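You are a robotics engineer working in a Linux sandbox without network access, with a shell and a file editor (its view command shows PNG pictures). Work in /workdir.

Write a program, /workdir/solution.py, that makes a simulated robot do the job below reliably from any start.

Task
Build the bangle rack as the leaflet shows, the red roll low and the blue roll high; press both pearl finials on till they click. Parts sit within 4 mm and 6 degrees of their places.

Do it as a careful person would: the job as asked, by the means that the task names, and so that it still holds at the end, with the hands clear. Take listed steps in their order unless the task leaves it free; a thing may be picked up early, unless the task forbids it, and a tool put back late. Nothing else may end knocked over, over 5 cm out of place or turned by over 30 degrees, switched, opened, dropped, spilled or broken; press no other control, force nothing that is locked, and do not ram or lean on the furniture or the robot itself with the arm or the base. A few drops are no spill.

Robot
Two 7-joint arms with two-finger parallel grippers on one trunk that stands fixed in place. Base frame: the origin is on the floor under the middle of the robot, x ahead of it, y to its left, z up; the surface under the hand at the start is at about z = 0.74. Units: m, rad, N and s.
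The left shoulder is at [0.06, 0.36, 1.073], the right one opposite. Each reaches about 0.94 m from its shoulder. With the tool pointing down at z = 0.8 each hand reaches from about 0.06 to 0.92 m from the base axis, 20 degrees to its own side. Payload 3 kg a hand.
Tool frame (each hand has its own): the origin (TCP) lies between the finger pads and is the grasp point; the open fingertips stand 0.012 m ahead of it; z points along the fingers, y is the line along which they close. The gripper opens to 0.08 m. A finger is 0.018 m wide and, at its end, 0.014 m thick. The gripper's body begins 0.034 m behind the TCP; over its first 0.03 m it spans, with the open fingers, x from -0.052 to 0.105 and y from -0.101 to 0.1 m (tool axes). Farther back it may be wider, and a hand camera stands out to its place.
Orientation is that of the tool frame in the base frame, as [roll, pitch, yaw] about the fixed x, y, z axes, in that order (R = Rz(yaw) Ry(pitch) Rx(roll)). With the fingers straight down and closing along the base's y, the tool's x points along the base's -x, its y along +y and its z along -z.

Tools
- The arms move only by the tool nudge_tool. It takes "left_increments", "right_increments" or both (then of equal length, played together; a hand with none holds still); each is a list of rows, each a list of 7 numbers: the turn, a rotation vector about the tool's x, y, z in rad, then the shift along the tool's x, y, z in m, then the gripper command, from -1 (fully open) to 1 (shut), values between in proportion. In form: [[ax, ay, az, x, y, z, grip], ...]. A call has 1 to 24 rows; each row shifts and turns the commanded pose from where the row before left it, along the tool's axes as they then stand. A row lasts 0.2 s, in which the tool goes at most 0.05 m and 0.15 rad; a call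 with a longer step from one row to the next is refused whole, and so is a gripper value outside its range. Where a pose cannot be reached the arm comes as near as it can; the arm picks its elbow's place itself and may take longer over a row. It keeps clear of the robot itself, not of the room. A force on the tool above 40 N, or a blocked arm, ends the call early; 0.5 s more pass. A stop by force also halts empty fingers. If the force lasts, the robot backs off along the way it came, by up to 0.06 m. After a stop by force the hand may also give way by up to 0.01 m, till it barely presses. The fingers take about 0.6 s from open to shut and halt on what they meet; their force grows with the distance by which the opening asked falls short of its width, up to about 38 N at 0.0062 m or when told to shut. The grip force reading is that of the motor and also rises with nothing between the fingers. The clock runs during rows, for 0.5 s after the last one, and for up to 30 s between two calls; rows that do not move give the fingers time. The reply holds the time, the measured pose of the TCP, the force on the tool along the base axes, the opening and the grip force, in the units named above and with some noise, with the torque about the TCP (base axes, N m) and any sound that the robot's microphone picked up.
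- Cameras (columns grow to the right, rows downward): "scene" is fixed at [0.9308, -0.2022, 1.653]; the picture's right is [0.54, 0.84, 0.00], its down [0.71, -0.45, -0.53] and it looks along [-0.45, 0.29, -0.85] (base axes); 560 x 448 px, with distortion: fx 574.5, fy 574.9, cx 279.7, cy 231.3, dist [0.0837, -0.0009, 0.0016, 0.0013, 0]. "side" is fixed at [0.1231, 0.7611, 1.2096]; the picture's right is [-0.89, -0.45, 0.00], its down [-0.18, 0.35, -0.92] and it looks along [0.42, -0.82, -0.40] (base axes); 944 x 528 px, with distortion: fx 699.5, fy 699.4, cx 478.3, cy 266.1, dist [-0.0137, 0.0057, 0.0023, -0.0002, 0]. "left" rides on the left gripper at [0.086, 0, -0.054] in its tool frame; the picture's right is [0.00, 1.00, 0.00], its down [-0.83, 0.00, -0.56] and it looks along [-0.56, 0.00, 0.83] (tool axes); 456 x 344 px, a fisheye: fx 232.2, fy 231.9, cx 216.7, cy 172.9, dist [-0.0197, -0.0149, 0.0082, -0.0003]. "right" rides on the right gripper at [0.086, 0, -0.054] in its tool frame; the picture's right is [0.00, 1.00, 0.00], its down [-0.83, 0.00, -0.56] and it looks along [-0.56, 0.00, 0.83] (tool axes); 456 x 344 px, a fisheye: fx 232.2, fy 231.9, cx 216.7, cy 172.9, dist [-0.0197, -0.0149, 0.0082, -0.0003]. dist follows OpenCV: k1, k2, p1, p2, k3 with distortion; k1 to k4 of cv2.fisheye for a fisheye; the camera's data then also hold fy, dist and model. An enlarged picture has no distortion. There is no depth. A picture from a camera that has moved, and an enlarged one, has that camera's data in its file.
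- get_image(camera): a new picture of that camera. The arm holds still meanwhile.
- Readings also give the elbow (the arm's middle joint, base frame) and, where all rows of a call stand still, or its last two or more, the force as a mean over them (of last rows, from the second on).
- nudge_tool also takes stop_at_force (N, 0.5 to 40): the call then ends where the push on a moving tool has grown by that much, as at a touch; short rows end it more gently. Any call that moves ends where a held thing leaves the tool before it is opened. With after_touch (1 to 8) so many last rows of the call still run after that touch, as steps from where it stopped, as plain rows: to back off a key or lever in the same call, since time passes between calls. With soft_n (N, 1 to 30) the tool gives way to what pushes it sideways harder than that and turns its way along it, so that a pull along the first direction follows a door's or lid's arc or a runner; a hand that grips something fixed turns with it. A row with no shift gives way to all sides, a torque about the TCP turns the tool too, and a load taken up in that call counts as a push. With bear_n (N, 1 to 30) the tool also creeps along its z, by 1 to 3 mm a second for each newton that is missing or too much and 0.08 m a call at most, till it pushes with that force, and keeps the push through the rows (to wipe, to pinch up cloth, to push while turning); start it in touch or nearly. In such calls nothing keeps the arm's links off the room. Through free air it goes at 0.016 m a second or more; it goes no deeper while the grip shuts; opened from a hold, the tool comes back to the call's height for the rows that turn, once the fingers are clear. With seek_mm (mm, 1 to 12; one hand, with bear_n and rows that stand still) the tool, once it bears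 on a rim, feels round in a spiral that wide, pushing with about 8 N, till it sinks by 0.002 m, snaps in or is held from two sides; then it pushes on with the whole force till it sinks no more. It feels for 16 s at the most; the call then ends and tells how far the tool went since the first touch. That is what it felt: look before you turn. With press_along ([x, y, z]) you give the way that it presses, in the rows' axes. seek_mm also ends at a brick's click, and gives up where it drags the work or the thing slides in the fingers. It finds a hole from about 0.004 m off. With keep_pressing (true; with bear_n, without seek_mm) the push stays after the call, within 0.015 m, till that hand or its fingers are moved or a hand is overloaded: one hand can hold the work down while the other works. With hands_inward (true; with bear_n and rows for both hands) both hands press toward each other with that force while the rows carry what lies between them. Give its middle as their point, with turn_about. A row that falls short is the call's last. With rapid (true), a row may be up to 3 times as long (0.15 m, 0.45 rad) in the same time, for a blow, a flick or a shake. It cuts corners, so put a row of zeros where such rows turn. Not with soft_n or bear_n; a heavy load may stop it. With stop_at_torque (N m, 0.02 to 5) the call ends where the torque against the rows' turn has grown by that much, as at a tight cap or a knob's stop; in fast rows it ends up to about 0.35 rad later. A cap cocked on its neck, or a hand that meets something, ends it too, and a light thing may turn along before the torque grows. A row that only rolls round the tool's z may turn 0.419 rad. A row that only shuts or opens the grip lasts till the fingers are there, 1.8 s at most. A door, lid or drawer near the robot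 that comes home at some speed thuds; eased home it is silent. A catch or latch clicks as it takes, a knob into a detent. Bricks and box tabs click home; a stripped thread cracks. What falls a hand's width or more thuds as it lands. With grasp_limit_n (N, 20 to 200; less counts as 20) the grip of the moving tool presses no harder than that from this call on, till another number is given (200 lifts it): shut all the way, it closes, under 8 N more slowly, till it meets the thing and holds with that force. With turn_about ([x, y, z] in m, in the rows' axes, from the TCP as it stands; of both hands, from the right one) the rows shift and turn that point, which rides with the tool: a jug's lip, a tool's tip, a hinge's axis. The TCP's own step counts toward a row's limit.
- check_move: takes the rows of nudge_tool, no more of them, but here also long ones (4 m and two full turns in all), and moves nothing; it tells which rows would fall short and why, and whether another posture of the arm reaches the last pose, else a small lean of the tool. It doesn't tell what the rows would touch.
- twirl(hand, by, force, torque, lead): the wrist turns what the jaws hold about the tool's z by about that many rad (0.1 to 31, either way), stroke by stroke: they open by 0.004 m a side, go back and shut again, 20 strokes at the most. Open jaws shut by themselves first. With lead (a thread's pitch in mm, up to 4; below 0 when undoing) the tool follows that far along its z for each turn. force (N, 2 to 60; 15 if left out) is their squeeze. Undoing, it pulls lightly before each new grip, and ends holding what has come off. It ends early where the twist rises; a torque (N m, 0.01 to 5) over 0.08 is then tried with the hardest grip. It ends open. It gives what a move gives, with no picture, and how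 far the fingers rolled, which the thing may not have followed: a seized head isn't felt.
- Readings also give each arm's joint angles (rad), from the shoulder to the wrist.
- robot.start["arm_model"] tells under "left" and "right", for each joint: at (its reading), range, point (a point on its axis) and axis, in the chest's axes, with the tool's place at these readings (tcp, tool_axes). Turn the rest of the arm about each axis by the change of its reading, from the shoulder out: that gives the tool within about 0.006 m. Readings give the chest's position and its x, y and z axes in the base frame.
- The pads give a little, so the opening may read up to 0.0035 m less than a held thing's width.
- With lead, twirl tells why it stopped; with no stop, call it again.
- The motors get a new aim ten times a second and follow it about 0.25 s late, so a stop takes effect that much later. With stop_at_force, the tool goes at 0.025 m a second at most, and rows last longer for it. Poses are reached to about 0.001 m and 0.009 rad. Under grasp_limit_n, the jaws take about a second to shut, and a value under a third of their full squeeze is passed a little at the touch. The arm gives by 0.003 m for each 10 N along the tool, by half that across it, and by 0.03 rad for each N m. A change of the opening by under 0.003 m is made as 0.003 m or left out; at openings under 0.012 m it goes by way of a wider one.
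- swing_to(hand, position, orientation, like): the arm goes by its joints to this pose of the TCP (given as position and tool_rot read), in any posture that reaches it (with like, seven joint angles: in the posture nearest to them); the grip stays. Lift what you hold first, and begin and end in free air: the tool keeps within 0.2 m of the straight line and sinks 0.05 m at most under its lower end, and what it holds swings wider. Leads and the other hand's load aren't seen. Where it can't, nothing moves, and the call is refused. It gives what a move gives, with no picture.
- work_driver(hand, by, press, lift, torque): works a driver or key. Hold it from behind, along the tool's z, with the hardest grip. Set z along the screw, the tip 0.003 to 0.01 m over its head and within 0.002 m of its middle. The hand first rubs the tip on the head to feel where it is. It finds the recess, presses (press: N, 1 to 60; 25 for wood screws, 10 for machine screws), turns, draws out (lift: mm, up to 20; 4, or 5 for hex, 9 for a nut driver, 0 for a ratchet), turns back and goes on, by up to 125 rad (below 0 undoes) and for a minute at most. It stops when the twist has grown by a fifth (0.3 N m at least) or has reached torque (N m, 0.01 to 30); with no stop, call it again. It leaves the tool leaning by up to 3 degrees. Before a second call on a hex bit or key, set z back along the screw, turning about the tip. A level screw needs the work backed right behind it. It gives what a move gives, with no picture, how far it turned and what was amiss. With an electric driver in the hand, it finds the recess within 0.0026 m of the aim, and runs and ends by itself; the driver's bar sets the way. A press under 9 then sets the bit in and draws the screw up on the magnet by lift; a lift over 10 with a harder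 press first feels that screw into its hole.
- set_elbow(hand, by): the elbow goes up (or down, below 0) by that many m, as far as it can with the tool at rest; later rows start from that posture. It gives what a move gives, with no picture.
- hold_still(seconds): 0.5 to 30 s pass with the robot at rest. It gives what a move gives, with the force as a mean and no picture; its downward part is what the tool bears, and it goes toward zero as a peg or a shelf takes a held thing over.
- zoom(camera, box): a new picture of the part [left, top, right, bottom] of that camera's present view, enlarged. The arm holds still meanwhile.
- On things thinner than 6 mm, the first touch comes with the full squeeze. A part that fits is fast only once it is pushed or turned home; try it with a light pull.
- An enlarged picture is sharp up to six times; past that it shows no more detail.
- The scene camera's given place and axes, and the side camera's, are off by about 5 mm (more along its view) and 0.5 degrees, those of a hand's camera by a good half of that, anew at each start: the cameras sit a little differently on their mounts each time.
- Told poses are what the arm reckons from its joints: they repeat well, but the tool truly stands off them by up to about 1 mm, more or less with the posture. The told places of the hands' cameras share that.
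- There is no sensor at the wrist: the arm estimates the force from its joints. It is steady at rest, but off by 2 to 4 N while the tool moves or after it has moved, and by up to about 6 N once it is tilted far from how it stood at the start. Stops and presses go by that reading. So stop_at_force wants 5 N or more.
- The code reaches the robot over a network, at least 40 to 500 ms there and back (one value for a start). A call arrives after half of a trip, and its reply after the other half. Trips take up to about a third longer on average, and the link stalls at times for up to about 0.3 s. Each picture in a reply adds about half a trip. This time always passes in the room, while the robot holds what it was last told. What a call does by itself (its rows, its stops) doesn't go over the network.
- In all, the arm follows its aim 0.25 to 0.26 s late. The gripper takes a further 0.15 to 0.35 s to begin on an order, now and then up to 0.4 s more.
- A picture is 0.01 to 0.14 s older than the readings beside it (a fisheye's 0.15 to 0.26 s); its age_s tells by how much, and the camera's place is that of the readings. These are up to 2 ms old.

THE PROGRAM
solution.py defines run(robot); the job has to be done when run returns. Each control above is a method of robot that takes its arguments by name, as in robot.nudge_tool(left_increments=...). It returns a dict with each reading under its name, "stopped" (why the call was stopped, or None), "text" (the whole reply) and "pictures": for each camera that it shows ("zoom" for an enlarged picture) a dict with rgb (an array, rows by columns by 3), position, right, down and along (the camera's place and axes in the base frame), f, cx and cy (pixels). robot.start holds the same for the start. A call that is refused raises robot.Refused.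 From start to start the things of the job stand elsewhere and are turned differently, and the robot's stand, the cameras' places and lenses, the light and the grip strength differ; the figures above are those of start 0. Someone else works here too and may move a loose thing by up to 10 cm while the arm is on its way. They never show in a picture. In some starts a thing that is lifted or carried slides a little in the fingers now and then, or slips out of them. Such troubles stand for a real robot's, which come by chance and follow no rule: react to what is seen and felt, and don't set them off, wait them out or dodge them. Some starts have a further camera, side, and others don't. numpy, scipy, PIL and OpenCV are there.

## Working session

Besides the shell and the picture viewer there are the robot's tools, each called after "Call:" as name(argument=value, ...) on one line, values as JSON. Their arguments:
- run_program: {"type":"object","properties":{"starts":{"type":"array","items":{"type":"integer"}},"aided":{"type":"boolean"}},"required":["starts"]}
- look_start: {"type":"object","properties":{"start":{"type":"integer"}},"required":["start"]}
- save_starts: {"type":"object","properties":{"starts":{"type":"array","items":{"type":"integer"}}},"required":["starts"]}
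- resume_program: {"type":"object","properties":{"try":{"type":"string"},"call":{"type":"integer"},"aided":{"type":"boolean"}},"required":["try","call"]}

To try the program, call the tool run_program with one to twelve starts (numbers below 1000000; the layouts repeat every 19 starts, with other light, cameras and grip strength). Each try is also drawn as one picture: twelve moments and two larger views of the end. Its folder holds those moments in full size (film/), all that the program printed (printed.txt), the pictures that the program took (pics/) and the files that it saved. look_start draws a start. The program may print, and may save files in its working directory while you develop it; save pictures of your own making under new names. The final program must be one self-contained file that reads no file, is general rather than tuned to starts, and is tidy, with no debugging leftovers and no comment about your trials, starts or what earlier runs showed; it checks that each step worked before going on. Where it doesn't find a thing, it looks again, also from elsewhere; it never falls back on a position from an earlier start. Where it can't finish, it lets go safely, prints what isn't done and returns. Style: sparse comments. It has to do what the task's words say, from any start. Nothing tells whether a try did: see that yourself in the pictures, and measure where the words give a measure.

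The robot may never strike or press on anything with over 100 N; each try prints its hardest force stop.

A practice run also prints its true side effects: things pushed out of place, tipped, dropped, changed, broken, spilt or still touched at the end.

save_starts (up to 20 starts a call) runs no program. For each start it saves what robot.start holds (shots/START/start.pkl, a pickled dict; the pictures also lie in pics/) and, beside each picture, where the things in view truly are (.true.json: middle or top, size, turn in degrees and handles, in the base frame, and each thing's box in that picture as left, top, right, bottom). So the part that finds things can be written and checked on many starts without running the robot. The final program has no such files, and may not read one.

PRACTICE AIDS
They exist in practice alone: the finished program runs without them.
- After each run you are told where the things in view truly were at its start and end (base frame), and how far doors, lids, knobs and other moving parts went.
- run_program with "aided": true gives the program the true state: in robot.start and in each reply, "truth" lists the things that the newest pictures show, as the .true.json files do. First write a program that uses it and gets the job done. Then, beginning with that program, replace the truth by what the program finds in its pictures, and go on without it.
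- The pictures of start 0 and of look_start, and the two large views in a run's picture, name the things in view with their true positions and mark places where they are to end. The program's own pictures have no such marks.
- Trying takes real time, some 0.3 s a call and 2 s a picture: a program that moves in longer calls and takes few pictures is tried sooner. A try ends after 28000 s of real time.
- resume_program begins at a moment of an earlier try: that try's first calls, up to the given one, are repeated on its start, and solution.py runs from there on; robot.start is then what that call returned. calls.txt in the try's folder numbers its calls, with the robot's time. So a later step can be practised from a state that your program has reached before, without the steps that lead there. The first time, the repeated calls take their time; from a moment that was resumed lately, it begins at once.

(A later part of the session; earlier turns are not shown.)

```bash
cd /workdir/dev; wc -l s1_geom.py s2_see.py s2b_find.py s3_arm.py s4_parts.py s5_job.py dbg.py dbg2.py; cat mk.sh; cat s1_geom.py
```

```text
   338 s1_geom.py
   212 s2_see.py
   233 s2b_find.py
   348 s3_arm.py
   308 s4_parts.py
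   640 s5_job.py
    35 dbg.py
    81 dbg2.py
  2195 total
cd /workdir/dev; cat s1_geom.py s2_see.py s2b_find.py s3_arm.py s4_parts.py s5_job.py > final.py; cat final.py dbg.py dbg2.py $1 > ../solution.py; python3 -m py_compile ../solution.py
"""Builds the bangle rack: ends into the plinth, tie rail, red roll, blue roll, two finials.

Places are kept in the board's frame: origin on the work board under the plinth's middle,
x away from the robot, y to its left, z up. Poses are 4 x 4 matrices.
"""
import copy
from itertools import islice, product

import cv2
import numpy as np
from scipy.ndimage import uniform_filter1d
from scipy.signal import fftconvolve
from scipy.spatial.transform import Rotation

MM = 1e-3
PI = np.pi
inv = np.linalg.inv
norm = np.linalg.norm

BOARD_HEIGHT = 0.752
TABLE = -12 * MM
PLINTH_TOP = 22 * MM
SLOT_Y = 75 * MM
TAB = 18 * MM
SEAT = PLINTH_TOP - TAB
PEG = np.array([60, 0, 141]) * MM
END_TOP = 133 * MM
RAIL_FLOOR = 99 * MM
RAIL_NOTCH = 14 * MM
ROLL_NOTCH = {'red': (-42 * MM, 78 * MM), 'blue': (42 * MM, 118 * MM)}
ROLL_R, ROLL_HALF, AXLE_R, AXLE_HALF = 15 * MM, 68 * MM, 5 * MM, 91 * MM
RIBS_R = 14.6 * MM
PEARL_R, PEARL_FLAT = 9 * MM, 7 * MM
TIP = 12 * MM
HIGH = 0.25
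APPROACH = 0.03
SAG = 0.02


class Trouble(Exception):
    pass


class OutOfReach(Trouble):
    pass


MISHAPS = Trouble, ArithmeticError, ValueError, cv2.error


# ---------------------------------------------------------------- geometry

def pose(p=(0, 0, 0), r=(0, 0, 0)):
    T = np.eye(4)
    T[:3, :3] = Rotation.from_rotvec(np.array(r, float)).as_matrix()
    T[:3, 3] = p
    return T


def pose6(x):
    return pose(x[:3], x[3:6])


def frame(axes, p):
    u, _, v = np.linalg.svd(np.array(axes, float).T)
    T = np.eye(4)
    T[:3, :3], T[:3, 3] = u @ v, p
    return T


def placed(x, y, z=0.0, yaw=0.0):
    return pose((x, y, z), (0, 0, yaw))


def raised(T, dz):
    return pose((0, 0, dz)) @ T


def turn_of(T):
    return Rotation.from_matrix(T[:3, :3]).as_rotvec()


def apply(T, X):
    return np.asarray(X) @ T[:3, :3].T + T[:3, 3]


def unit(v):
    return v / np.maximum(norm(v, axis=-1, keepdims=True), 1e-12)


def wrap(a):
    return (a + PI) % (2 * PI) - PI


DOWN = pose(r=(0, PI, 0))


def hand_pose(p, yaw=0.0, lean=(0.0, 0.0)):
    """Fingers down, the camera looking along yaw; lean[1] < 0 points the fingers that way too."""
    return pose(p, (0, 0, yaw)) @ pose(r=(lean[0], lean[1], 0)) @ DOWN


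def tilt_of(hand):
    return np.arccos(np.clip(-np.asarray(hand)[..., 2, 2], -1, 1))


class Boxes:
    """A set of oriented boxes."""

    def __init__(self, frames=(), halves=()):
        self.frames = np.array(frames, float).reshape(-1, 4, 4)
        self.halves = np.array(halves, float).reshape(-1, 3)

    @staticmethod
    def of(*spans):
        """From (x0, x1, y0, y1, z0, z1) in mm."""
        s = np.array(spans, float).reshape(-1, 3, 2) * MM
        return Boxes([pose(c) for c in s.mean(2)], np.abs(s[..., 1] - s[..., 0]) / 2)

    def __add__(self, other):
        return Boxes(np.concatenate([self.frames, other.frames]), np.concatenate([self.halves, other.halves]))

    def at(self, T):
        return Boxes(T @ self.frames, self.halves)

    def local(self, X):
        return (X[None] - self.frames[:, None, :3, 3]) @ self.frames[:, :3, :3]

    def distance(self, X):
        if not len(self.halves):
            return np.full(len(X), 1.0)
        d = np.abs(self.local(X)) - self.halves[:, None]
        return (norm(np.maximum(d, 0), axis=2) + np.minimum(d.max(2), 0)).min(0)

    def hide(self, X, eye, shrink=0.6 * MM):
        if not len(self.halves):
            return np.zeros(len(X), bool)
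        a = self.local(X)
        d = self.local(eye[None]) - a
        d[np.abs(d) < 1e-9] = 1e-9
        h = self.halves[:, None] - shrink
        t0, t1 = (-h - a) / d, (h - a) / d
        enter, leave = np.minimum(t0, t1).max(2), np.maximum(t0, t1).min(2)
        return ((enter < leave) & (leave > 0) & (enter < 1)).any(0)

    def gaps(self, other, most):
        """For each of these boxes, how far it is at least from the other set (by separating axes)."""
        gaps = np.full(len(self.halves), most)
        t = other.local(self.frames[:, :3, 3])
        m, n = np.nonzero(norm(np.maximum(np.abs(t) - other.halves[:, None], 0), axis=2) < norm(self.halves, axis=1) + most)
        t, a, b = t[m, n], other.halves[m], self.halves[n]
        R = other.frames[m, :3, :3].transpose(0, 2, 1) @ self.frames[n, :3, :3]
        A = np.abs(R)
        gap = np.maximum((np.abs(t) - a - (A * b[:, None]).sum(2)).max(1),
                         (np.abs((R * t[..., None]).sum(1)) - b - (A * a[..., None]).sum(1)).max(1))
        for i, i1, i2 in ((0, 1, 2), (1, 2, 0), (2, 0, 1)):
            for j, j1, j2 in ((0, 1, 2), (1, 2, 0), (2, 0, 1)):
                apart = (np.abs(t[:, i2] * R[:, i1, j] - t[:, i1] * R[:, i2, j]) - a[:, i1] * A[:, i2, j]
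                         - a[:, i2] * A[:, i1, j] - b[:, j1] * A[:, i, j2] - b[:, j2] * A[:, i, j1])
                length = np.sqrt(np.maximum(1 - R[:, i, j] ** 2, 1e-9))
                gap = np.where(length > 0.05, np.maximum(gap, apart / length), gap)
        np.minimum.at(gaps, n, gap)
        return gaps

    def corners(self):
        signs = np.array(list(product((-1, 1), repeat=3)))
        return (signs * self.halves[:, None]) @ self.frames[:, :3, :3].transpose(0, 2, 1) + self.frames[:, None, :3, 3]

    def skin(self, count=120):
        """Points spread evenly over the surface, and their normals."""
        random = np.random.default_rng(0)
        areas = (self.halves.prod(1, keepdims=True) / self.halves).ravel()
        box, axis = np.divmod(random.choice(len(areas), 30 * count, p=areas / areas.sum()), 3)
        out = np.eye(3)[axis] * random.choice([-1, 1], (len(box), 1))
        local = np.where(out == 0, random.uniform(-1, 1, out.shape), out) * self.halves[box]
        points, normals = [np.einsum('nij,nj->ni', self.frames[box, :3, :3], v) for v in (local, out)]
        points += self.frames[box, :3, 3]
        keep = np.flatnonzero(self.distance(points + 0.2 * MM * normals) > 0.1 * MM)[:count]
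        return points[keep], normals[keep]

    def lowest(self, poses):
        up = np.einsum('...i,bij->...bj', poses[..., 2, :], self.frames)
        return (up[..., 3] - (np.abs(up[..., :3]) * self.halves).sum(-1)).min(-1)

    def clearance(self, poses, other, most=0.02):
        """The gap to the other set with these boxes at each of the poses."""
        flat = np.reshape(poses, (-1, 1, 4, 4))
        out = [np.zeros(0)]
        for i in range(0, len(flat), 200):
            part = flat[i:i + 200]
            moved = Boxes(part @ self.frames, np.tile(self.halves, (len(part), 1)))
            out.append(moved.gaps(other, most).reshape(len(part), -1).min(1))
        return np.concatenate(out).reshape(np.shape(poses)[:-2])


class Shape:
    """A solid with points along its edges, for fitting to pictures."""
    roughness = 0.4 * MM

    def __init__(self, edges, boxes, step=3.0):
        self.boxes = boxes
        self.skin = boxes.skin()
        rows = []
        for a, b, n1, n2 in edges:
            a, b = np.array(a, float), np.array(b, float)
            length = norm(b - a)
            if length < 4:
                continue
            spare = min(0.35, 2.0 / length)
            for t in np.linspace(spare, 1 - spare, max(2, int(length / step))):
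                rows.append([(a + t * (b - a)) * MM, (b - a) / length, n1, n2])
        self.points, self.tangents, self.n1, self.n2 = np.array(rows, float).transpose(1, 0, 2)

    def outline(self, eye):
        return self.points, self.tangents

    def visible(self, eye):
        v = unit(eye - self.points)
        f1, f2 = np.sum(v * self.n1, 1), np.sum(v * self.n2, 1)
        return (np.maximum(f1, f2) > 0.05) & ~self.boxes.hide(self.points, eye)


class Roll:
    """A thick cylinder on a thin axle, along x."""
    roughness = 0.9 * MM

    def __init__(self):
        half = ROLL_HALF / MM
        body = Boxes.of((-half, half, -15, 15, -6.2, 6.2))
        body = sum((body.at(pose(r=(k * PI / 4, 0, 0))) for k in range(4)), Boxes())
        self.boxes, self.skin = body + Boxes.of((-91, 91, -5, 5, -5, 5)), body.skin()
        stub = np.linspace(ROLL_HALF + 3 * MM, AXLE_HALF - 2 * MM, 8)
        lines = [(x, RIBS_R) for x in np.linspace(-1, 1, 26) * (ROLL_HALF - 3 * MM)]
        lines += [(x, AXLE_R) for x in np.concatenate([stub, -stub])]
        self.lines = np.array([(x, r, s) for x, r in lines for s in (1, -1)])
        rims = (ROLL_HALF, RIBS_R, 32), (ROLL_HALF, AXLE_R, 20), (AXLE_HALF, AXLE_R, 20)
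        self.rims = np.array([(s * x, r, a) for s in (1, -1) for x, r, n in rims for a in np.arange(n) * 2 * PI / n])
        self.points = self.outline(np.array([0, 0, 1.0]))[0][::3]

    def outline(self, eye):
        x, r, s = self.lines.T
        grazing = s * np.arccos(np.minimum(r / np.hypot(eye[1], eye[2]), 1))
        x, r, a = np.concatenate([np.stack([x, r, grazing], 1), self.rims]).T
        a = a + np.arctan2(eye[2], eye[1])
        tangents = np.stack([0 * a, -np.sin(a), np.cos(a)], 1)
        tangents[:len(s)] = 1, 0, 0
        return np.stack([x, r * np.cos(a), r * np.sin(a)], 1), tangents

    def visible(self, eye):
        P = self.outline(eye)[0]
        v = eye - P
        side, cap = np.sum(v[:, 1:] * P[:, 1:], 1) > -1e-9, v[:, 0] * P[:, 0] > 0
        thick, root = norm(P[:, 1:], axis=1) > 2 * AXLE_R, np.isclose(np.abs(P[:, 0]), ROLL_HALF)
        seen = np.where(root, np.where(thick, side != cap, side & cap), side | cap)
        t = (np.sign(P[:, 0]) * ROLL_HALF - P[:, 0]) / (v[:, 0] + 1e-12)
        behind = ~thick & (t > 1e-6) & (norm((P + t[:, None] * v)[:, 1:], axis=1) < ROLL_R + MM)
        return seen & ~behind & ~(thick & root & cap & (np.abs(np.cross(P, eye)[:, 0]) < 7 * MM * norm(eye[1:])))


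class Pearl:
    """A ball; its flat and its hole face along -z."""
    roughness = 0.4 * MM

    def __init__(self):
        cube = Boxes.of((-9, 9, -3.8, 3.8, -7, 9))
        self.boxes = sum((cube.at(placed(0, 0, 0, k * PI / 4)) for k in range(4)), Boxes())
        self.points = np.concatenate([np.eye(3), -np.eye(3)]) * PEARL_R

    def outline(self, eye):
        d = norm(eye)
        u = unit(np.cross(eye, [0.61, 0.79, 0.03]))
        v = np.cross(eye / d, u)
        a = (np.arange(48) * PI / 24)[:, None]
        ring = np.cos(a) * u + np.sin(a) * v
        return eye * (PEARL_R / d) ** 2 + ring * PEARL_R * np.sqrt(1 - (PEARL_R / d) ** 2), np.cross(eye / d, ring)

    def visible(self, eye):
        return self.outline(eye)[0][:, 2] > -PEARL_FLAT


def plate_edges(corners, half):
    """Edges of a plate in the x-z plane; corners run anticlockwise."""
    c = np.array(corners, float)
    d = unit(np.roll(c, -1, 0) - c)
    out = np.stack([d[:, 1], 0 * d[:, 0], -d[:, 0]], 1)
    edges = []
    for i, (a, b) in enumerate(zip(c, np.roll(c, -1, 0))):
        edges += [((a[0], s * half, a[1]), (b[0], s * half, b[1]), out[i], (0, s, 0)) for s in (1, -1)]
        if d[i - 1, 0] * d[i, 1] - d[i - 1, 1] * d[i, 0] > 0.9:
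            edges.append(((a[0], -half, a[1]), (a[0], half, a[1]), out[i - 1], out[i]))
    return edges


def rim_edges(cx, cy, hx, hy, z):
    c = [(cx - hx, cy - hy, z), (cx + hx, cy - hy, z), (cx + hx, cy + hy, z), (cx - hx, cy + hy, z)]
    return [(c[i - 1], c[i], (0, 0, 1), (0, 0, 1)) for i in range(4)]


def notch(x, half, top, floor, bevel=2):
    return [(x + half + bevel, top), (x + half, top - np.sign(top - floor) * bevel), (x + half, floor),
            (x - half, floor), (x - half, top - np.sign(top - floor) * bevel), (x - half - bevel, top)]


PLINTH = Shape(rim_edges(0, 0, 70, 100, 22) + rim_edges(0, 75, 25.5, 4.5, 22) + rim_edges(0, -75, 25.5, 4.5, 22),
               Boxes.of((-70, 70, -100, 100, 0, 22)))
BOARD = Shape(rim_edges(0, 0, 140, 280, 0), Boxes.of((-140, 140, -280, 280, -12, 0)), step=8)
END = Shape(plate_edges([(-23, 0), (23, 0), (25, 2), (25, 18), (70, 18), (70, 133)]
                        + notch(42, 5.6, 133, 118) + [(20, 133), (20, 113)]
                        + notch(0, 2.5, 113, 99) + [(-20, 113), (-20, 93)]
                        + notch(-42, 5.6, 93, 78) + [(-56, 93), (-60, 89), (-60, 18), (-25, 18), (-25, 2)], 4),
            Boxes.of((-25, 25, -4, 4, 0, 20), (-60, 70, -4, 4, 18, 78), (-60, -47.6, -4, 4, 76, 93),
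                     (-36.4, 70, -4, 4, 76, 93), (-20, 70, -4, 4, 91, 99), (-20, -2.5, -4, 4, 97, 113),
                     (2.5, 70, -4, 4, 97, 113), (20, 70, -4, 4, 111, 118), (20, 36.4, -4, 4, 116, 133),
                     (47.6, 70, -4, 4, 116, 133), (57.5, 62.5, -2.5, 2.5, 131, 141)))
RAIL = Shape(plate_edges([(-95, 0)] + notch(-75, 4.5, 0, 14)[::-1] + notch(75, 4.5, 0, 14)[::-1]
                         + [(95, 0), (95, 28), (-95, 28)], 2),
             Boxes.of((-95, 95, -2, 2, 14, 28), (-70.5, 70.5, -2, 2, 0, 16), (-95, -79.5, -2, 2, 0, 16),
                      (79.5, 95, -2, 2, 0, 16)))
ROLL, PEARL = Roll(), Pearl()
FIXTURES = Boxes.of(*[span for s in (1, -1) for span in (
    (10, 70, s * 154.5, s * 166.5, 0, 18), (10, 70, s * 133.5, s * 145.5, 0, 18),
    (-120.5, -112.5, s * 28, s * 52, 0, 12), (-107.5, -99.5, s * 28, s * 52, 0, 12),
    *[(x - 5, x + 5, s * (y - 3), s * (y + 3), 0, 7) for x in (-30, 70) for y in (222, 248)],
    *[(x - 3.5, x + 3.5, s * (y - 3.5), s * (y + 3.5), 0, 13) for x, y in ((-74, 85), (74, 85), (-55, 104), (55, 104))],
    (-97, -93, s * 148, s * 152, 0, 5))])
LEAFLET = Boxes.of((-4, 30, -220, 220, -5, 335)).at(pose(r=(0, 0.62, 0))) + Boxes.of((0, 200, -215, 215, 0, 4))
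GROUND = Boxes.of((-600, 600, -900, 900, -60, -12))


def gripper(width, camera=True):
    """The hand as boxes in the tool frame."""
    w = width / MM / 2
    fingers = [span for s in (1, -1) for span in
               ((-9, 9, s * w, s * (w + 14), -8, 12), (-10, 10, s * (w + 3), s * (w + 20), -16, -7),
                (-10.5, 10.5, s * (w + 6), s * (w + 27), -36, -15))]
    mount = [(66, 106, -20, 20, -85, -34), (20, 80, -10, 10, -112, -62)] if camera else []
    return Boxes.of(*fingers, (-32, 32, -101, 101, -105, -34), (-53, -20, -24, 24, -90, -34),
                    (-55, 55, -55, 55, -290, -105), *mount)
```

```bash
cd /workdir/dev; cat s2_see.py
```

```text
# ---------------------------------------------------------------- pictures

class Eye:
    """A camera: the error of its mount, and the board's pose in the base frame as it reckons it."""

    def __init__(self, name, picture):
        self.name = name
        self.first = picture
        self.mount = np.eye(4)
        self.board = np.eye(4)


def told_pose(picture):
    return frame([picture[k] for k in ('right', 'down', 'along')], picture['position'])


def lens(picture, c):
    """Pixels of points given in the camera's axes."""
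    k = picture.get('dist')
    if k is not None and picture.get('model') == 'fisheye':
        r = np.hypot(c[..., 0], c[..., 1]) + 1e-12
        t = np.minimum(np.arctan2(r, c[..., 2]), 1.5)
        g = t * (1 + t ** 2 * (k[0] + t ** 2 * (k[1] + t ** 2 * (k[2] + t ** 2 * k[3])))) / r
        x, y = c[..., 0] * g, c[..., 1] * g
    else:
        z = np.maximum(c[..., 2], 1e-4)
        x, y = c[..., 0] / z, c[..., 1] / z
        if k is not None:
            r2 = np.minimum(x * x + y * y, 2.0)
            g = 1 + r2 * (k[0] + r2 * (k[1] + r2 * k[4]))
            x, y = (x * g + 2 * k[2] * x * y + k[3] * (r2 + 2 * x * x),
                    y * g + k[2] * (r2 + 2 * y * y) + 2 * k[3] * x * y)
    return np.stack([picture['f'] * x + picture['cx'], picture.get('fy', picture['f']) * y + picture['cy']], -1)


class View:
    def __init__(self, eye, picture, hands=None, told=None):
        self.eye, self.picture = eye, picture
        self.hands = hands or Boxes()
        self.told = told_pose(picture) if told is None else told
        self.rgb = np.asarray(picture['rgb'])[..., :3].astype(np.float32)
        self.soft = cv2.GaussianBlur(self.rgb, (0, 0), 0.8)
        self.size = np.array(self.rgb.shape[1::-1])

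    @property
    def camera(self):
        return inv(self.eye.board) @ self.told @ self.eye.mount

    @property
    def place(self):
        return self.camera[:3, 3]

    def project(self, X):
        return lens(self.picture, apply(inv(self.camera), X))

    def inside(self, q, margin=3):
        return (q >= margin).all(-1) & (q <= self.size - 1 - margin).all(-1)

    def clear(self, X, blockers):
        return self.inside(self.project(X)) & ~blockers.hide(X, self.place) & ~self.hands.hide(X, self.place, -2 * MM)

    def scale(self, X):
        """Pixels per metre at X."""
        c = apply(inv(self.camera), X)
        return self.picture['f'] / (norm(c, axis=-1) if self.picture.get('model') == 'fisheye' else c[..., 2])

    def sample(self, q, image=None):
        q = q.astype(np.float32)
        return cv2.remap(self.soft if image is None else image, q[..., 0], q[..., 1], cv2.INTER_LINEAR,
                         borderMode=cv2.BORDER_REPLICATE)

    def plan(self, xs, ys, z):
        """The picture laid out on a level plane (rows along x), and where it holds something."""
        X = np.stack(np.broadcast_arrays(xs[:, None], ys[None], z), -1)
        q = self.project(X)
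        return self.sample(q, self.rgb), self.inside(q, 1)


def edge_search(view, q, normal, reach):
    """Offsets from q along the normals to the strongest edge nearby, and which of them are clear."""
    s = np.arange(-np.ceil(reach) - 1, np.ceil(reach) + 1.01, 0.5)
    tangent = normal[:, ::-1] * [1, -1]
    line = q[:, None] + s[None, :, None] * normal[:, None]
    profile = sum(view.sample(line + k * tangent[:, None]) for k in (-2, -1, 0, 1, 2)) / 5
    slope = (profile[:, 2:] - profile[:, :-2]) / (profile.mean(1, keepdims=True) + 25)
    grey = slope.mean(2, keepdims=True)
    g = norm(grey + 2 * (slope - grey), axis=2)
    s = s[1:-1]
    peak = (g[:, 1:-1] >= g[:, :-2]) & (g[:, 1:-1] >= g[:, 2:])
    worth = np.where(peak, np.sqrt(g[:, 1:-1]) * np.exp(-0.5 * (s[1:-1] / reach) ** 2), 0)
    k = worth.argmax(1) + 1
    i = np.arange(len(q))
    a, b, c = g[i, k - 1], g[i, k], g[i, k + 1]
    clear = peak[i, k - 1] & (b > 0.03)
    return s[k] + np.where(clear, 0.25 * (a - c) / np.minimum(a - 2 * b + c, -1e-6), 0), clear


class Fit:
    """Moves x till the shapes' edges lie on the pictures' edges.

    terms: (view, shape, between, blockers); between(x) is the shape's pose in the camera's axes.
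    """

    def __init__(self, terms, sigma, reaches, start=None):
        sigma = np.array(sigma, float)
        x = np.zeros(len(sigma)) if start is None else np.array(start, float)
        for reach in reaches:
            found = [self.measure(term, x, reach) for term in terms]
            self.count = sum(f[0] for f in found)
            found = [f[1:] for f in found if len(f) > 1]
            if not found:
                self.x, self.share, self.spread = x, 0.0, sigma
                return
            soft = np.concatenate([np.maximum(reach * 0.3, 0.5 / f[5]) for f in found])
            for _ in range(3):
                r = self.misses(found, x)
                J = np.stack([(self.misses(found, x + d) - r) / 1e-5 for d in np.eye(len(x)) * 1e-5], 1)
                w = 0.1 / (soft ** 2 + r ** 2)
                H = J.T @ (J * w[:, None]) + np.diag(sigma ** -2)
                x = x - np.linalg.solve(H, J.T @ (w * r) + x / sigma ** 2)
        self.x = x
        self.spread = np.sqrt(np.diag(inv(H)))
        self.rest = self.misses(found, x)
        spare = 0.4 * MM * (len({id(f[0]) for f in found}) > 1)
        near = np.concatenate([np.maximum(f[1].roughness + spare, 0.9 / f[5]) for f in found])
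        self.share = np.sum(np.abs(self.rest) < near) / max(self.count, 1)

    @staticmethod
    def measure(term, x, reach):
        view, shape, between, blockers = term
        T = between(x)
        eye = inv(T)[:3, 3]
        P, tangents = shape.outline(eye)
        c = apply(T, P)
        q = lens(view.picture, c)
        along = lens(view.picture, apply(T, P + tangents * MM)) - q
        camera = view.camera
        scale = view.picture['f'] / np.maximum(c[:, 2], 0.01)
        seen = shape.visible(eye) & view.inside(q, 5) & (c[:, 2] > 0.02) & (norm(along, axis=1) > 0.15 * MM * scale)
        i = np.flatnonzero(seen)
        world = apply(camera, c[i])
        i = i[~(blockers.hide(world, camera[:3, 3]) | view.hands.hide(world, camera[:3, 3], -1.5 * MM))]
        if len(i) < 3:
            return (len(i),)
        normal = unit(along[i])[:, ::-1] * [1, -1]
        offset, clear = edge_search(view, q[i], normal, max(1.5, reach * np.median(scale[i])))
        hit = q[i] + offset[:, None] * normal
        return len(i), view, shape, between, i[clear], (hit[clear], normal[clear]), scale[i][clear]

    @staticmethod
    def misses(found, x):
        out = []
        for view, shape, between, i, (hit, normal), scale in found:
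            T = between(x)
            P = shape.outline(inv(T)[:3, 3])[0][i]
            out.append(np.sum((lens(view.picture, apply(T, P)) - hit) * normal, 1) / scale)
        return np.concatenate(out)


def reaches_from(first):
    steps = [first]
    while steps[-1] > 0.7 * MM:
        steps.append(steps[-1] * 0.65)
    return [first] + steps + steps[-1:]


def fit_group(views, things, about, sigma, reach, blockers, start=None):
    """One small motion about a frame that brings (shape, pose) things onto the pictures."""
    terms = [(v, shape, lambda x, C=inv(v.camera) @ about, B=inv(about) @ T: C @ pose6(x) @ B, blockers)
             for v in views for shape, T in things]
    fit = Fit(terms, sigma, reaches_from(reach), start)
    fit.motion = about @ pose6(fit.x) @ inv(about)
    return fit


def fit_part(views, shape, guess, sigma, reach, blockers, pivot=(0, 0, 0), start=None):
    """The pose of one part near a guess; sigma is in the part's axes, turns are about the pivot."""
    fit = fit_group(views, [(shape, guess)], guess @ pose(pivot), sigma, reach, blockers, start)
    fit.pose = fit.motion @ guess
    return fit


def tints(rgb):
    log = np.log(rgb + 8)
    return np.stack([log[..., 0] - log[..., 2], log[..., 0] - log[..., 1]], -1).astype(np.float32)


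def match_board(view, xs, ys, yaws):
    """Best (score, pose) of the board by its colours, among middles on the grid xs, ys."""
    step = xs[1] - xs[0]
    n = int(0.2 / step)
    pad = np.arange(-n, n + 1) * step
    wide = [np.concatenate([v[0] + pad[:n], v, v[-1] + pad[n + 1:]]) for v in (xs, ys)]
    plan, there = view.plan(wide[0], wide[1], 0.6 * PLINTH_TOP)
    image = np.clip(tints(plan), -0.5, 1.3)
    image[~there] = np.median(image[there], 0) if there.any() else 0
    best = (-1.0, np.eye(4))
    for yaw in yaws:
        u = pad[:, None] * np.cos(yaw) + pad[None] * np.sin(yaw)
        v = -pad[:, None] * np.sin(yaw) + pad[None] * np.cos(yaw)
        model = np.zeros(u.shape + (2,), np.float32)
        model[np.abs(u) > 0.14] = 0.5, 0.18
        model[(np.abs(u) < 0.07) & (np.abs(v) < 0.1)] = 0.8, 0.5
        model[(np.abs(u + 0.11) < 0.004) & (np.abs(v) < 0.095)] = 0.2, 0.6
        mask = ((np.abs(u) < 0.155) & (np.abs(v) < 0.128)).astype(np.float32)
        score = np.nan_to_num(cv2.matchTemplate(image, model, cv2.TM_CCOEFF_NORMED, mask=mask), posinf=0, neginf=0)
        i, j = np.unravel_index(score.argmax(), score.shape)
        if score[i, j] > best[0]:
            best = (score[i, j], placed(xs[i], ys[j], 0, yaw))
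    return best
```

```bash
cd /workdir/dev; cat s2b_find.py
```

```text
# ---------------------------------------------------------------- finding things

def surface_at(p):
    x, y = np.abs(np.asarray(p)[..., 0]), np.abs(np.asarray(p)[..., 1])
    return np.where((x < 0.07) & (y < 0.1), PLINTH_TOP, np.where((x < 0.14) & (y < 0.28), 0.0, TABLE))[()]


def landing(eye, through, height):
    """Where a ray first passes that high over the plinth, the board or the table."""
    for z in (PLINTH_TOP, 0.0, TABLE):
        p = eye + (through - eye) * (z + height - eye[2]) / (through[2] - eye[2])
        if surface_at(p) >= z:
            return p


def pale_spots(view, blockers):
    """Places that may be finials, as (strength, point), the likeliest first."""
    xs, ys = np.arange(-0.36, 0.36, 0.002), np.arange(-0.62, 0.62, 0.002)
    plan, there = view.plan(xs, ys, 2 * MM)
    light = np.log(plan[..., 2] + 0.3 * plan[..., 1] + 15)
    soft = cv2.GaussianBlur(light, (0, 0), 1.0)
    round_about = [np.roll(soft, (round(7 * np.cos(a)), round(7 * np.sin(a))), (0, 1)) for a in np.arange(12) * PI / 6]
    round_about = np.sort(round_about, 0)
    strength = (cv2.GaussianBlur(light, (0, 0), 1.8) - (round_about[8] + round_about[10]) / 2) * there
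    i, j = np.nonzero((strength == cv2.dilate(strength, np.ones((11, 11)))) & (strength > 0.03))
    points = np.reshape([landing(view.place, np.array([x, y, 2 * MM]), 8 * MM) for x, y in zip(xs[i], ys[j])], (-1, 3))
    free = view.clear(points, blockers) & (view.scale(points) > 330) & (blockers.distance(points) > 5 * MM)
    return sorted(zip(strength[i, j][free], points[free]), key=lambda spot: -spot[0])


def likely_spots(views, blockers):
    """The pale spots of all views, ranked by how well the views that see them agree."""
    spots = [pale_spots(view, blockers) for view in views]
    ranked = []
    for _, p in [spot for found in spots for spot in found[:8]]:
        strengths = [max([s for s, q in found if norm(q - p) < 0.016], default=0) for view, found in zip(views, spots)
                     if view.clear(p[None], blockers)[0] and view.scale(p) > 330]
        ranked.append((sum(strengths) / (len(strengths) + 0.7), p))
    best = []
    for strength, p in sorted(ranked, key=lambda r: -r[0]):
        if strength > 0.055 and all(norm(p - q) > 0.02 for q in best):
            best.append(p)
    return best


def find_ball(view, near, reach, blockers):
    """The middle of a finial within reach of a point, or None."""
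    ray = unit(near - view.place)
    u = unit(np.cross(ray, [0.61, 0.79, 0.03]))
    v = np.cross(ray, u)
    step = 0.4 * MM
    grid = np.arange(-reach - 11 * MM, reach + 11 * MM, step)
    q = view.project(near + grid[:, None, None] * u + grid[None, :, None] * v)
    patch = cv2.GaussianBlur(np.log(view.sample(q) + 15), (0, 0), 1.0)
    slope = (np.gradient(patch, axis=0) + 1j * np.gradient(patch, axis=1)) * view.inside(q)[..., None]
    size = np.sqrt((np.abs(slope) ** 2).mean(2)) + 0.008
    k = np.arange(-27, 28) * step
    at = k[:, None] + 1j * k[None]
    ring = np.exp(-0.5 * ((np.abs(at) - PEARL_R) / (0.4 * MM)) ** 2)
    score = fftconvolve((slope ** 2).mean(2) / size ** 2, ring * np.exp(-2j * np.angle(at)), 'valid').real / ring.sum()
    sharp = score - cv2.GaussianBlur(score, (0, 0), 4.0)
    peaks = np.argwhere(sharp == cv2.dilate(sharp, np.ones((5, 5))))
    best = (1.0, None)
    for i, j in sorted(peaks, key=lambda peak: -sharp[tuple(peak)])[:4]:
        guess = frame([u, v, ray], near + grid[i + 27] * u + grid[j + 27] * v)
        fit = fit_part([view], PEARL, guess, [0.002, 0.002, 0.008, 1e-6, 1e-6, 1e-6], 0.8 * MM, blockers)
        in_range = abs(norm(fit.pose[:3, 3] - view.place) / norm(near - view.place) - 1) < 0.1
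        if fit.share > 0.6 and fit.count > 15 and in_range and fit.share + score[i, j] > best[0]:
            best = fit.share + score[i, j], fit.pose[:3, 3]
    return best[1]


def meeting(sightings):
    """The point nearest to the rays of (view, middle) sightings, and how far they pass from it."""
    A, b = np.zeros((3, 3)), np.zeros(3)
    for view, middle in sightings:
        ray = unit(middle - view.place)
        weight = (np.eye(3) - 0.995 * np.outer(ray, ray)) / norm(middle - view.place) ** 2
        A, b = A + weight, b + weight @ middle
    p = np.linalg.solve(A, b)
    return p, max(norm(np.cross(p - middle, unit(middle - view.place))) for view, middle in sightings)


def find_hole(sightings, blockers):
    """The way a finial's hole faces and how plainly it shows, as a dark spot or as a cut in the outline."""
    n = np.arange(4000) + 0.5
    z, a = 1 - n / 2000, n * PI * (3 - np.sqrt(5))
    ways = np.stack([np.sqrt(1 - z * z) * np.cos(a), np.sqrt(1 - z * z) * np.sin(a), z], 1)
    a, t = (np.arange(12) * PI / 6)[:, None], np.linspace(-4, 4, 9)[:, None]
    score = np.zeros(len(ways))
    for view, middle in sightings:
        eye, light = unit(view.place - middle), np.log(view.soft + 10)
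        facing = (ways @ eye)[:, None, None]
        across = unit(np.cross(ways, eye))[:, None]
        out, ring = np.cross(eye, across), np.cos(a) * across + np.sin(a) * np.cross(ways[:, None], across)

        def at(offset):
            return view.sample(view.project(middle + offset * MM), light)

        inner, mid, outer = [at(ways[:, None] * depth + ring * r).mean(2) for depth, r in ((6.3, 1), (6.3, 2.2), (7, 4.8))]
        dark = np.sort(outer, 1)[:, :6].mean(1) - (inner.mean(1) + 2 * mid.mean(1)) / 3
        flat = 7 * np.sqrt(1 - facing ** 2) + np.abs(facing) * np.sqrt(5.4 ** 2 - t ** 2)
        cut, whole = [norm(at(across * t + out * (r + 0.4)) - at(across * t + out * (r - 0.4)), axis=2).mean(1)
                      for r in (flat, np.sqrt(81 - t ** 2))]
        face_on, side_on = [view.inside(view.project(X)) & ~blockers.hide(X, view.place, -2 * MM)
                            for X in (middle + ways * PEARL_FLAT, middle + out[:, 0] * PEARL_R)]
        score += face_on * np.clip(facing.ravel() * 5 - 1, 0, 1) * np.clip(dark / 0.25, -0.3, 2)
        score += side_on * np.clip(4 - 10 * np.abs(facing.ravel()), 0, 1) * np.clip(
            (cut - whole) / (np.median(whole) + 0.05), -1, 1)
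    return ways[score.argmax()], score.max()


def find_leaflet(views, blockers):
    """The pose of the leaflet's lower edge, where pale paper begins on the wooden table."""
    xs, ys = np.arange(0.1, 0.4, 0.002), np.arange(-0.5, 0.5, 0.01)
    X = np.stack(np.broadcast_arrays(xs[:, None], ys[None], TABLE), -1)
    total, count = 0, 0
    for view in views:
        tint = np.clip(tints(view.plan(xs, ys, TABLE)[0])[..., 0], -0.1, 0.7)
        seen = view.clear(X.reshape(-1, 3), blockers).reshape(tint.shape)
        step = cv2.blur(np.roll(tint, 3, 0) - np.roll(tint, -3, 0), (1, 3))
        seen &= np.roll(seen, 4, 0) & np.roll(seen, -4, 0)
        total, count = total + np.clip(step, -0.1, 0.25) * seen, count + seen
    step = total / (count + 0.3)
    best = (-1.0, None)
    for yaw in np.radians(np.arange(-30, 30.1, 1.0)):
        shift = np.round(-np.tan(yaw) * ys / 0.002).astype(int)
        sheared = np.take_along_axis(step, np.clip(np.arange(len(xs))[:, None] + shift, 0, len(xs) - 1), 0)
        score = uniform_filter1d(sheared, int(round(42 * np.cos(yaw))), 1, mode='constant')
        i, j = np.unravel_index(score.argmax(), score.shape)
        if score[i, j] > best[0]:
            best = score[i, j], placed(xs[i] - np.tan(yaw) * ys[j], ys[j], TABLE, yaw)
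    return best


def coloured(rgb, colour):
    r, g, b = np.moveaxis(rgb + 4, -1, 0)
    if colour == 'red':
        return (r > 2.8 * g) & (r > 2.5 * b) & (r > 35)
    if colour == 'blue':
        return (b > 1.9 * r) & (b > 1.25 * g) & (b > 30)
    if colour == 'pink':
        return (r > 1.2 * g) & (r < 2.9 * g) & (b > 1.07 * g) & (r > b) & (r > 50)
    return (b < 0.82 * g) & (np.log(r / g) < 0.03 + 0.7 * np.log(g / b)) & (g > 40)


def flattened(view, colour):
    """The view with the roll's ribs and shading painted over."""
    flat = copy.copy(view)
    mask = cv2.morphologyEx(coloured(view.soft, colour).astype(np.uint8), cv2.MORPH_CLOSE, np.ones((3, 3)))
    paint = (220, 0, 0) if colour == 'red' else (0, 30, 220)
    flat.soft = cv2.GaussianBlur(np.where(mask[..., None] > 0, np.float32(paint), view.rgb), (0, 0), 0.8)
    return flat


class Evidence:
    """A view laid out on the board's plane: 1 where it shows the colour, -1 where not, 0 where that tells nothing."""
    step = 0.002
    xs, ys = np.arange(-0.6, 0.6, step), np.arange(-0.9, 0.9, step)

    def __init__(self, view, colour, blockers, alike):
        self.eye = view.place
        plan, there = view.plan(self.xs, self.ys, 0.0)
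        shows = coloured(plan, colour)
        idle = np.where(shows, self.shadow(alike), self.shadow(blockers + view.hands)) | ~there
        if colour == 'wood':
            idle |= shows & ~self.shadow(BOARD.boxes, -2)
        self.image = cv2.GaussianBlur(np.where(idle, 0, 2 * shows - 1).astype(np.float32), (0, 0), 1.2)

    def cells(self, X):
        X = X - self.eye
        on_plane = self.eye[:2] - X[..., :2] * self.eye[2] / np.minimum(X[..., 2:], -0.01)
        return ((on_plane - (self.xs[0], self.ys[0])) / self.step)[..., ::-1].astype(np.float32)

    def shadow(self, boxes, grow=1):
        mask = np.zeros((len(self.xs), len(self.ys)), np.uint8)
        for corners in boxes.corners():
            if corners[:, 2].min() < self.eye[2] - 0.01:
                cv2.fillConvexPoly(mask, cv2.convexHull(np.round(self.cells(corners)).astype(np.int32)), 1)
        return (cv2.dilate if grow > 0 else cv2.erode)(mask, np.ones((3, 3)), iterations=abs(grow)) > 0

    def at(self, X):
        return cv2.remap(self.image, self.cells(X), None, cv2.INTER_LINEAR)

    def random_points(self, count, random):
        """Points on rays that show the colour, mostly low ones."""
        i, j = np.nonzero(self.image > 0.5)
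        if len(i) < 30:
            return np.zeros((0, 3))
        k = random.integers(len(i), size=count)
        on_plane = np.stack([self.xs[i[k]], self.ys[j[k]], 0 * k], 1)
        return on_plane + (self.eye - on_plane) * (TABLE + 0.17 * random.random((count, 1)) ** 2) / self.eye[2]


def hunt(shape, evidence):
    """The poses in which the shape best covers the patches of its colour, however it lies."""
    random = np.random.default_rng(0)
    points, normals = shape.skin
    middle = points.mean(0)
    points = points - middle

    def scores(R, p):
        X, N = points @ R.transpose(0, 2, 1) + p[:, None], normals @ R.transpose(0, 2, 1)
        total = -len(evidence) * np.clip((surface_at(X) - X[..., 2]) / 0.005 - 0.3, 0, 2)
        for seen in evidence:
            to_eye = seen.eye - p
            weight = np.maximum(np.einsum('nij,nj->ni', N, to_eye), 0) * 0.09 / norm(to_eye, axis=1, keepdims=True) ** 3
            total += seen.at(X) * weight
        return total.mean(1)

    seeds = np.concatenate([seen.random_points(12000 // len(evidence), random) for seen in evidence])
    seeds = seeds[(np.abs(seeds[:, :2]) < (0.38, 0.62)).all(1)]
    if not len(seeds):
        return []
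    seeds = seeds[np.argsort(-sum(seen.at(seeds[None])[0] for seen in evidence))[:4000]]
    angles = random.uniform(-PI, PI, (len(seeds), 3))
    angles[::2, 0], angles[::2, 1] = np.sign(angles[::2, 0]) * PI / 2, 0
    R = Rotation.from_euler('xyz', angles).as_matrix()
    p = seeds - 0.6 * np.einsum('nij,nj->ni', R, points[random.integers(len(points), size=len(seeds))])
    best = np.argsort(-scores(R, p))[:60]
    R, p = R[best], p[best]
    for spread in 0.8 ** np.arange(16):
        R, p = R[:max(8, int(60 * spread))], p[:max(8, int(60 * spread))]
        steps = random.normal(size=(len(p), 40, 6)) * spread * (random.random((len(p), 40, 6)) < 0.5)
        steps[:, 0] = 0
        turned = R[:, None] @ Rotation.from_rotvec(0.35 * steps[..., 3:].reshape(-1, 3)).as_matrix().reshape(-1, 40, 3, 3)
        shifted = p[:, None] + 0.015 * steps[..., :3]
        score = scores(turned.reshape(-1, 3, 3), shifted.reshape(-1, 3)).reshape(-1, 40)
        i = np.argsort(-score.max(1))
        R, p, score = turned[i, score.argmax(1)[i]], shifted[i, score.argmax(1)[i]], score.max(1)[i]
    return [frame(axes.T, place - axes @ middle) for axes, place, s in zip(R, p, score) if s > max(0.03, 0.7 * score[0])]
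```

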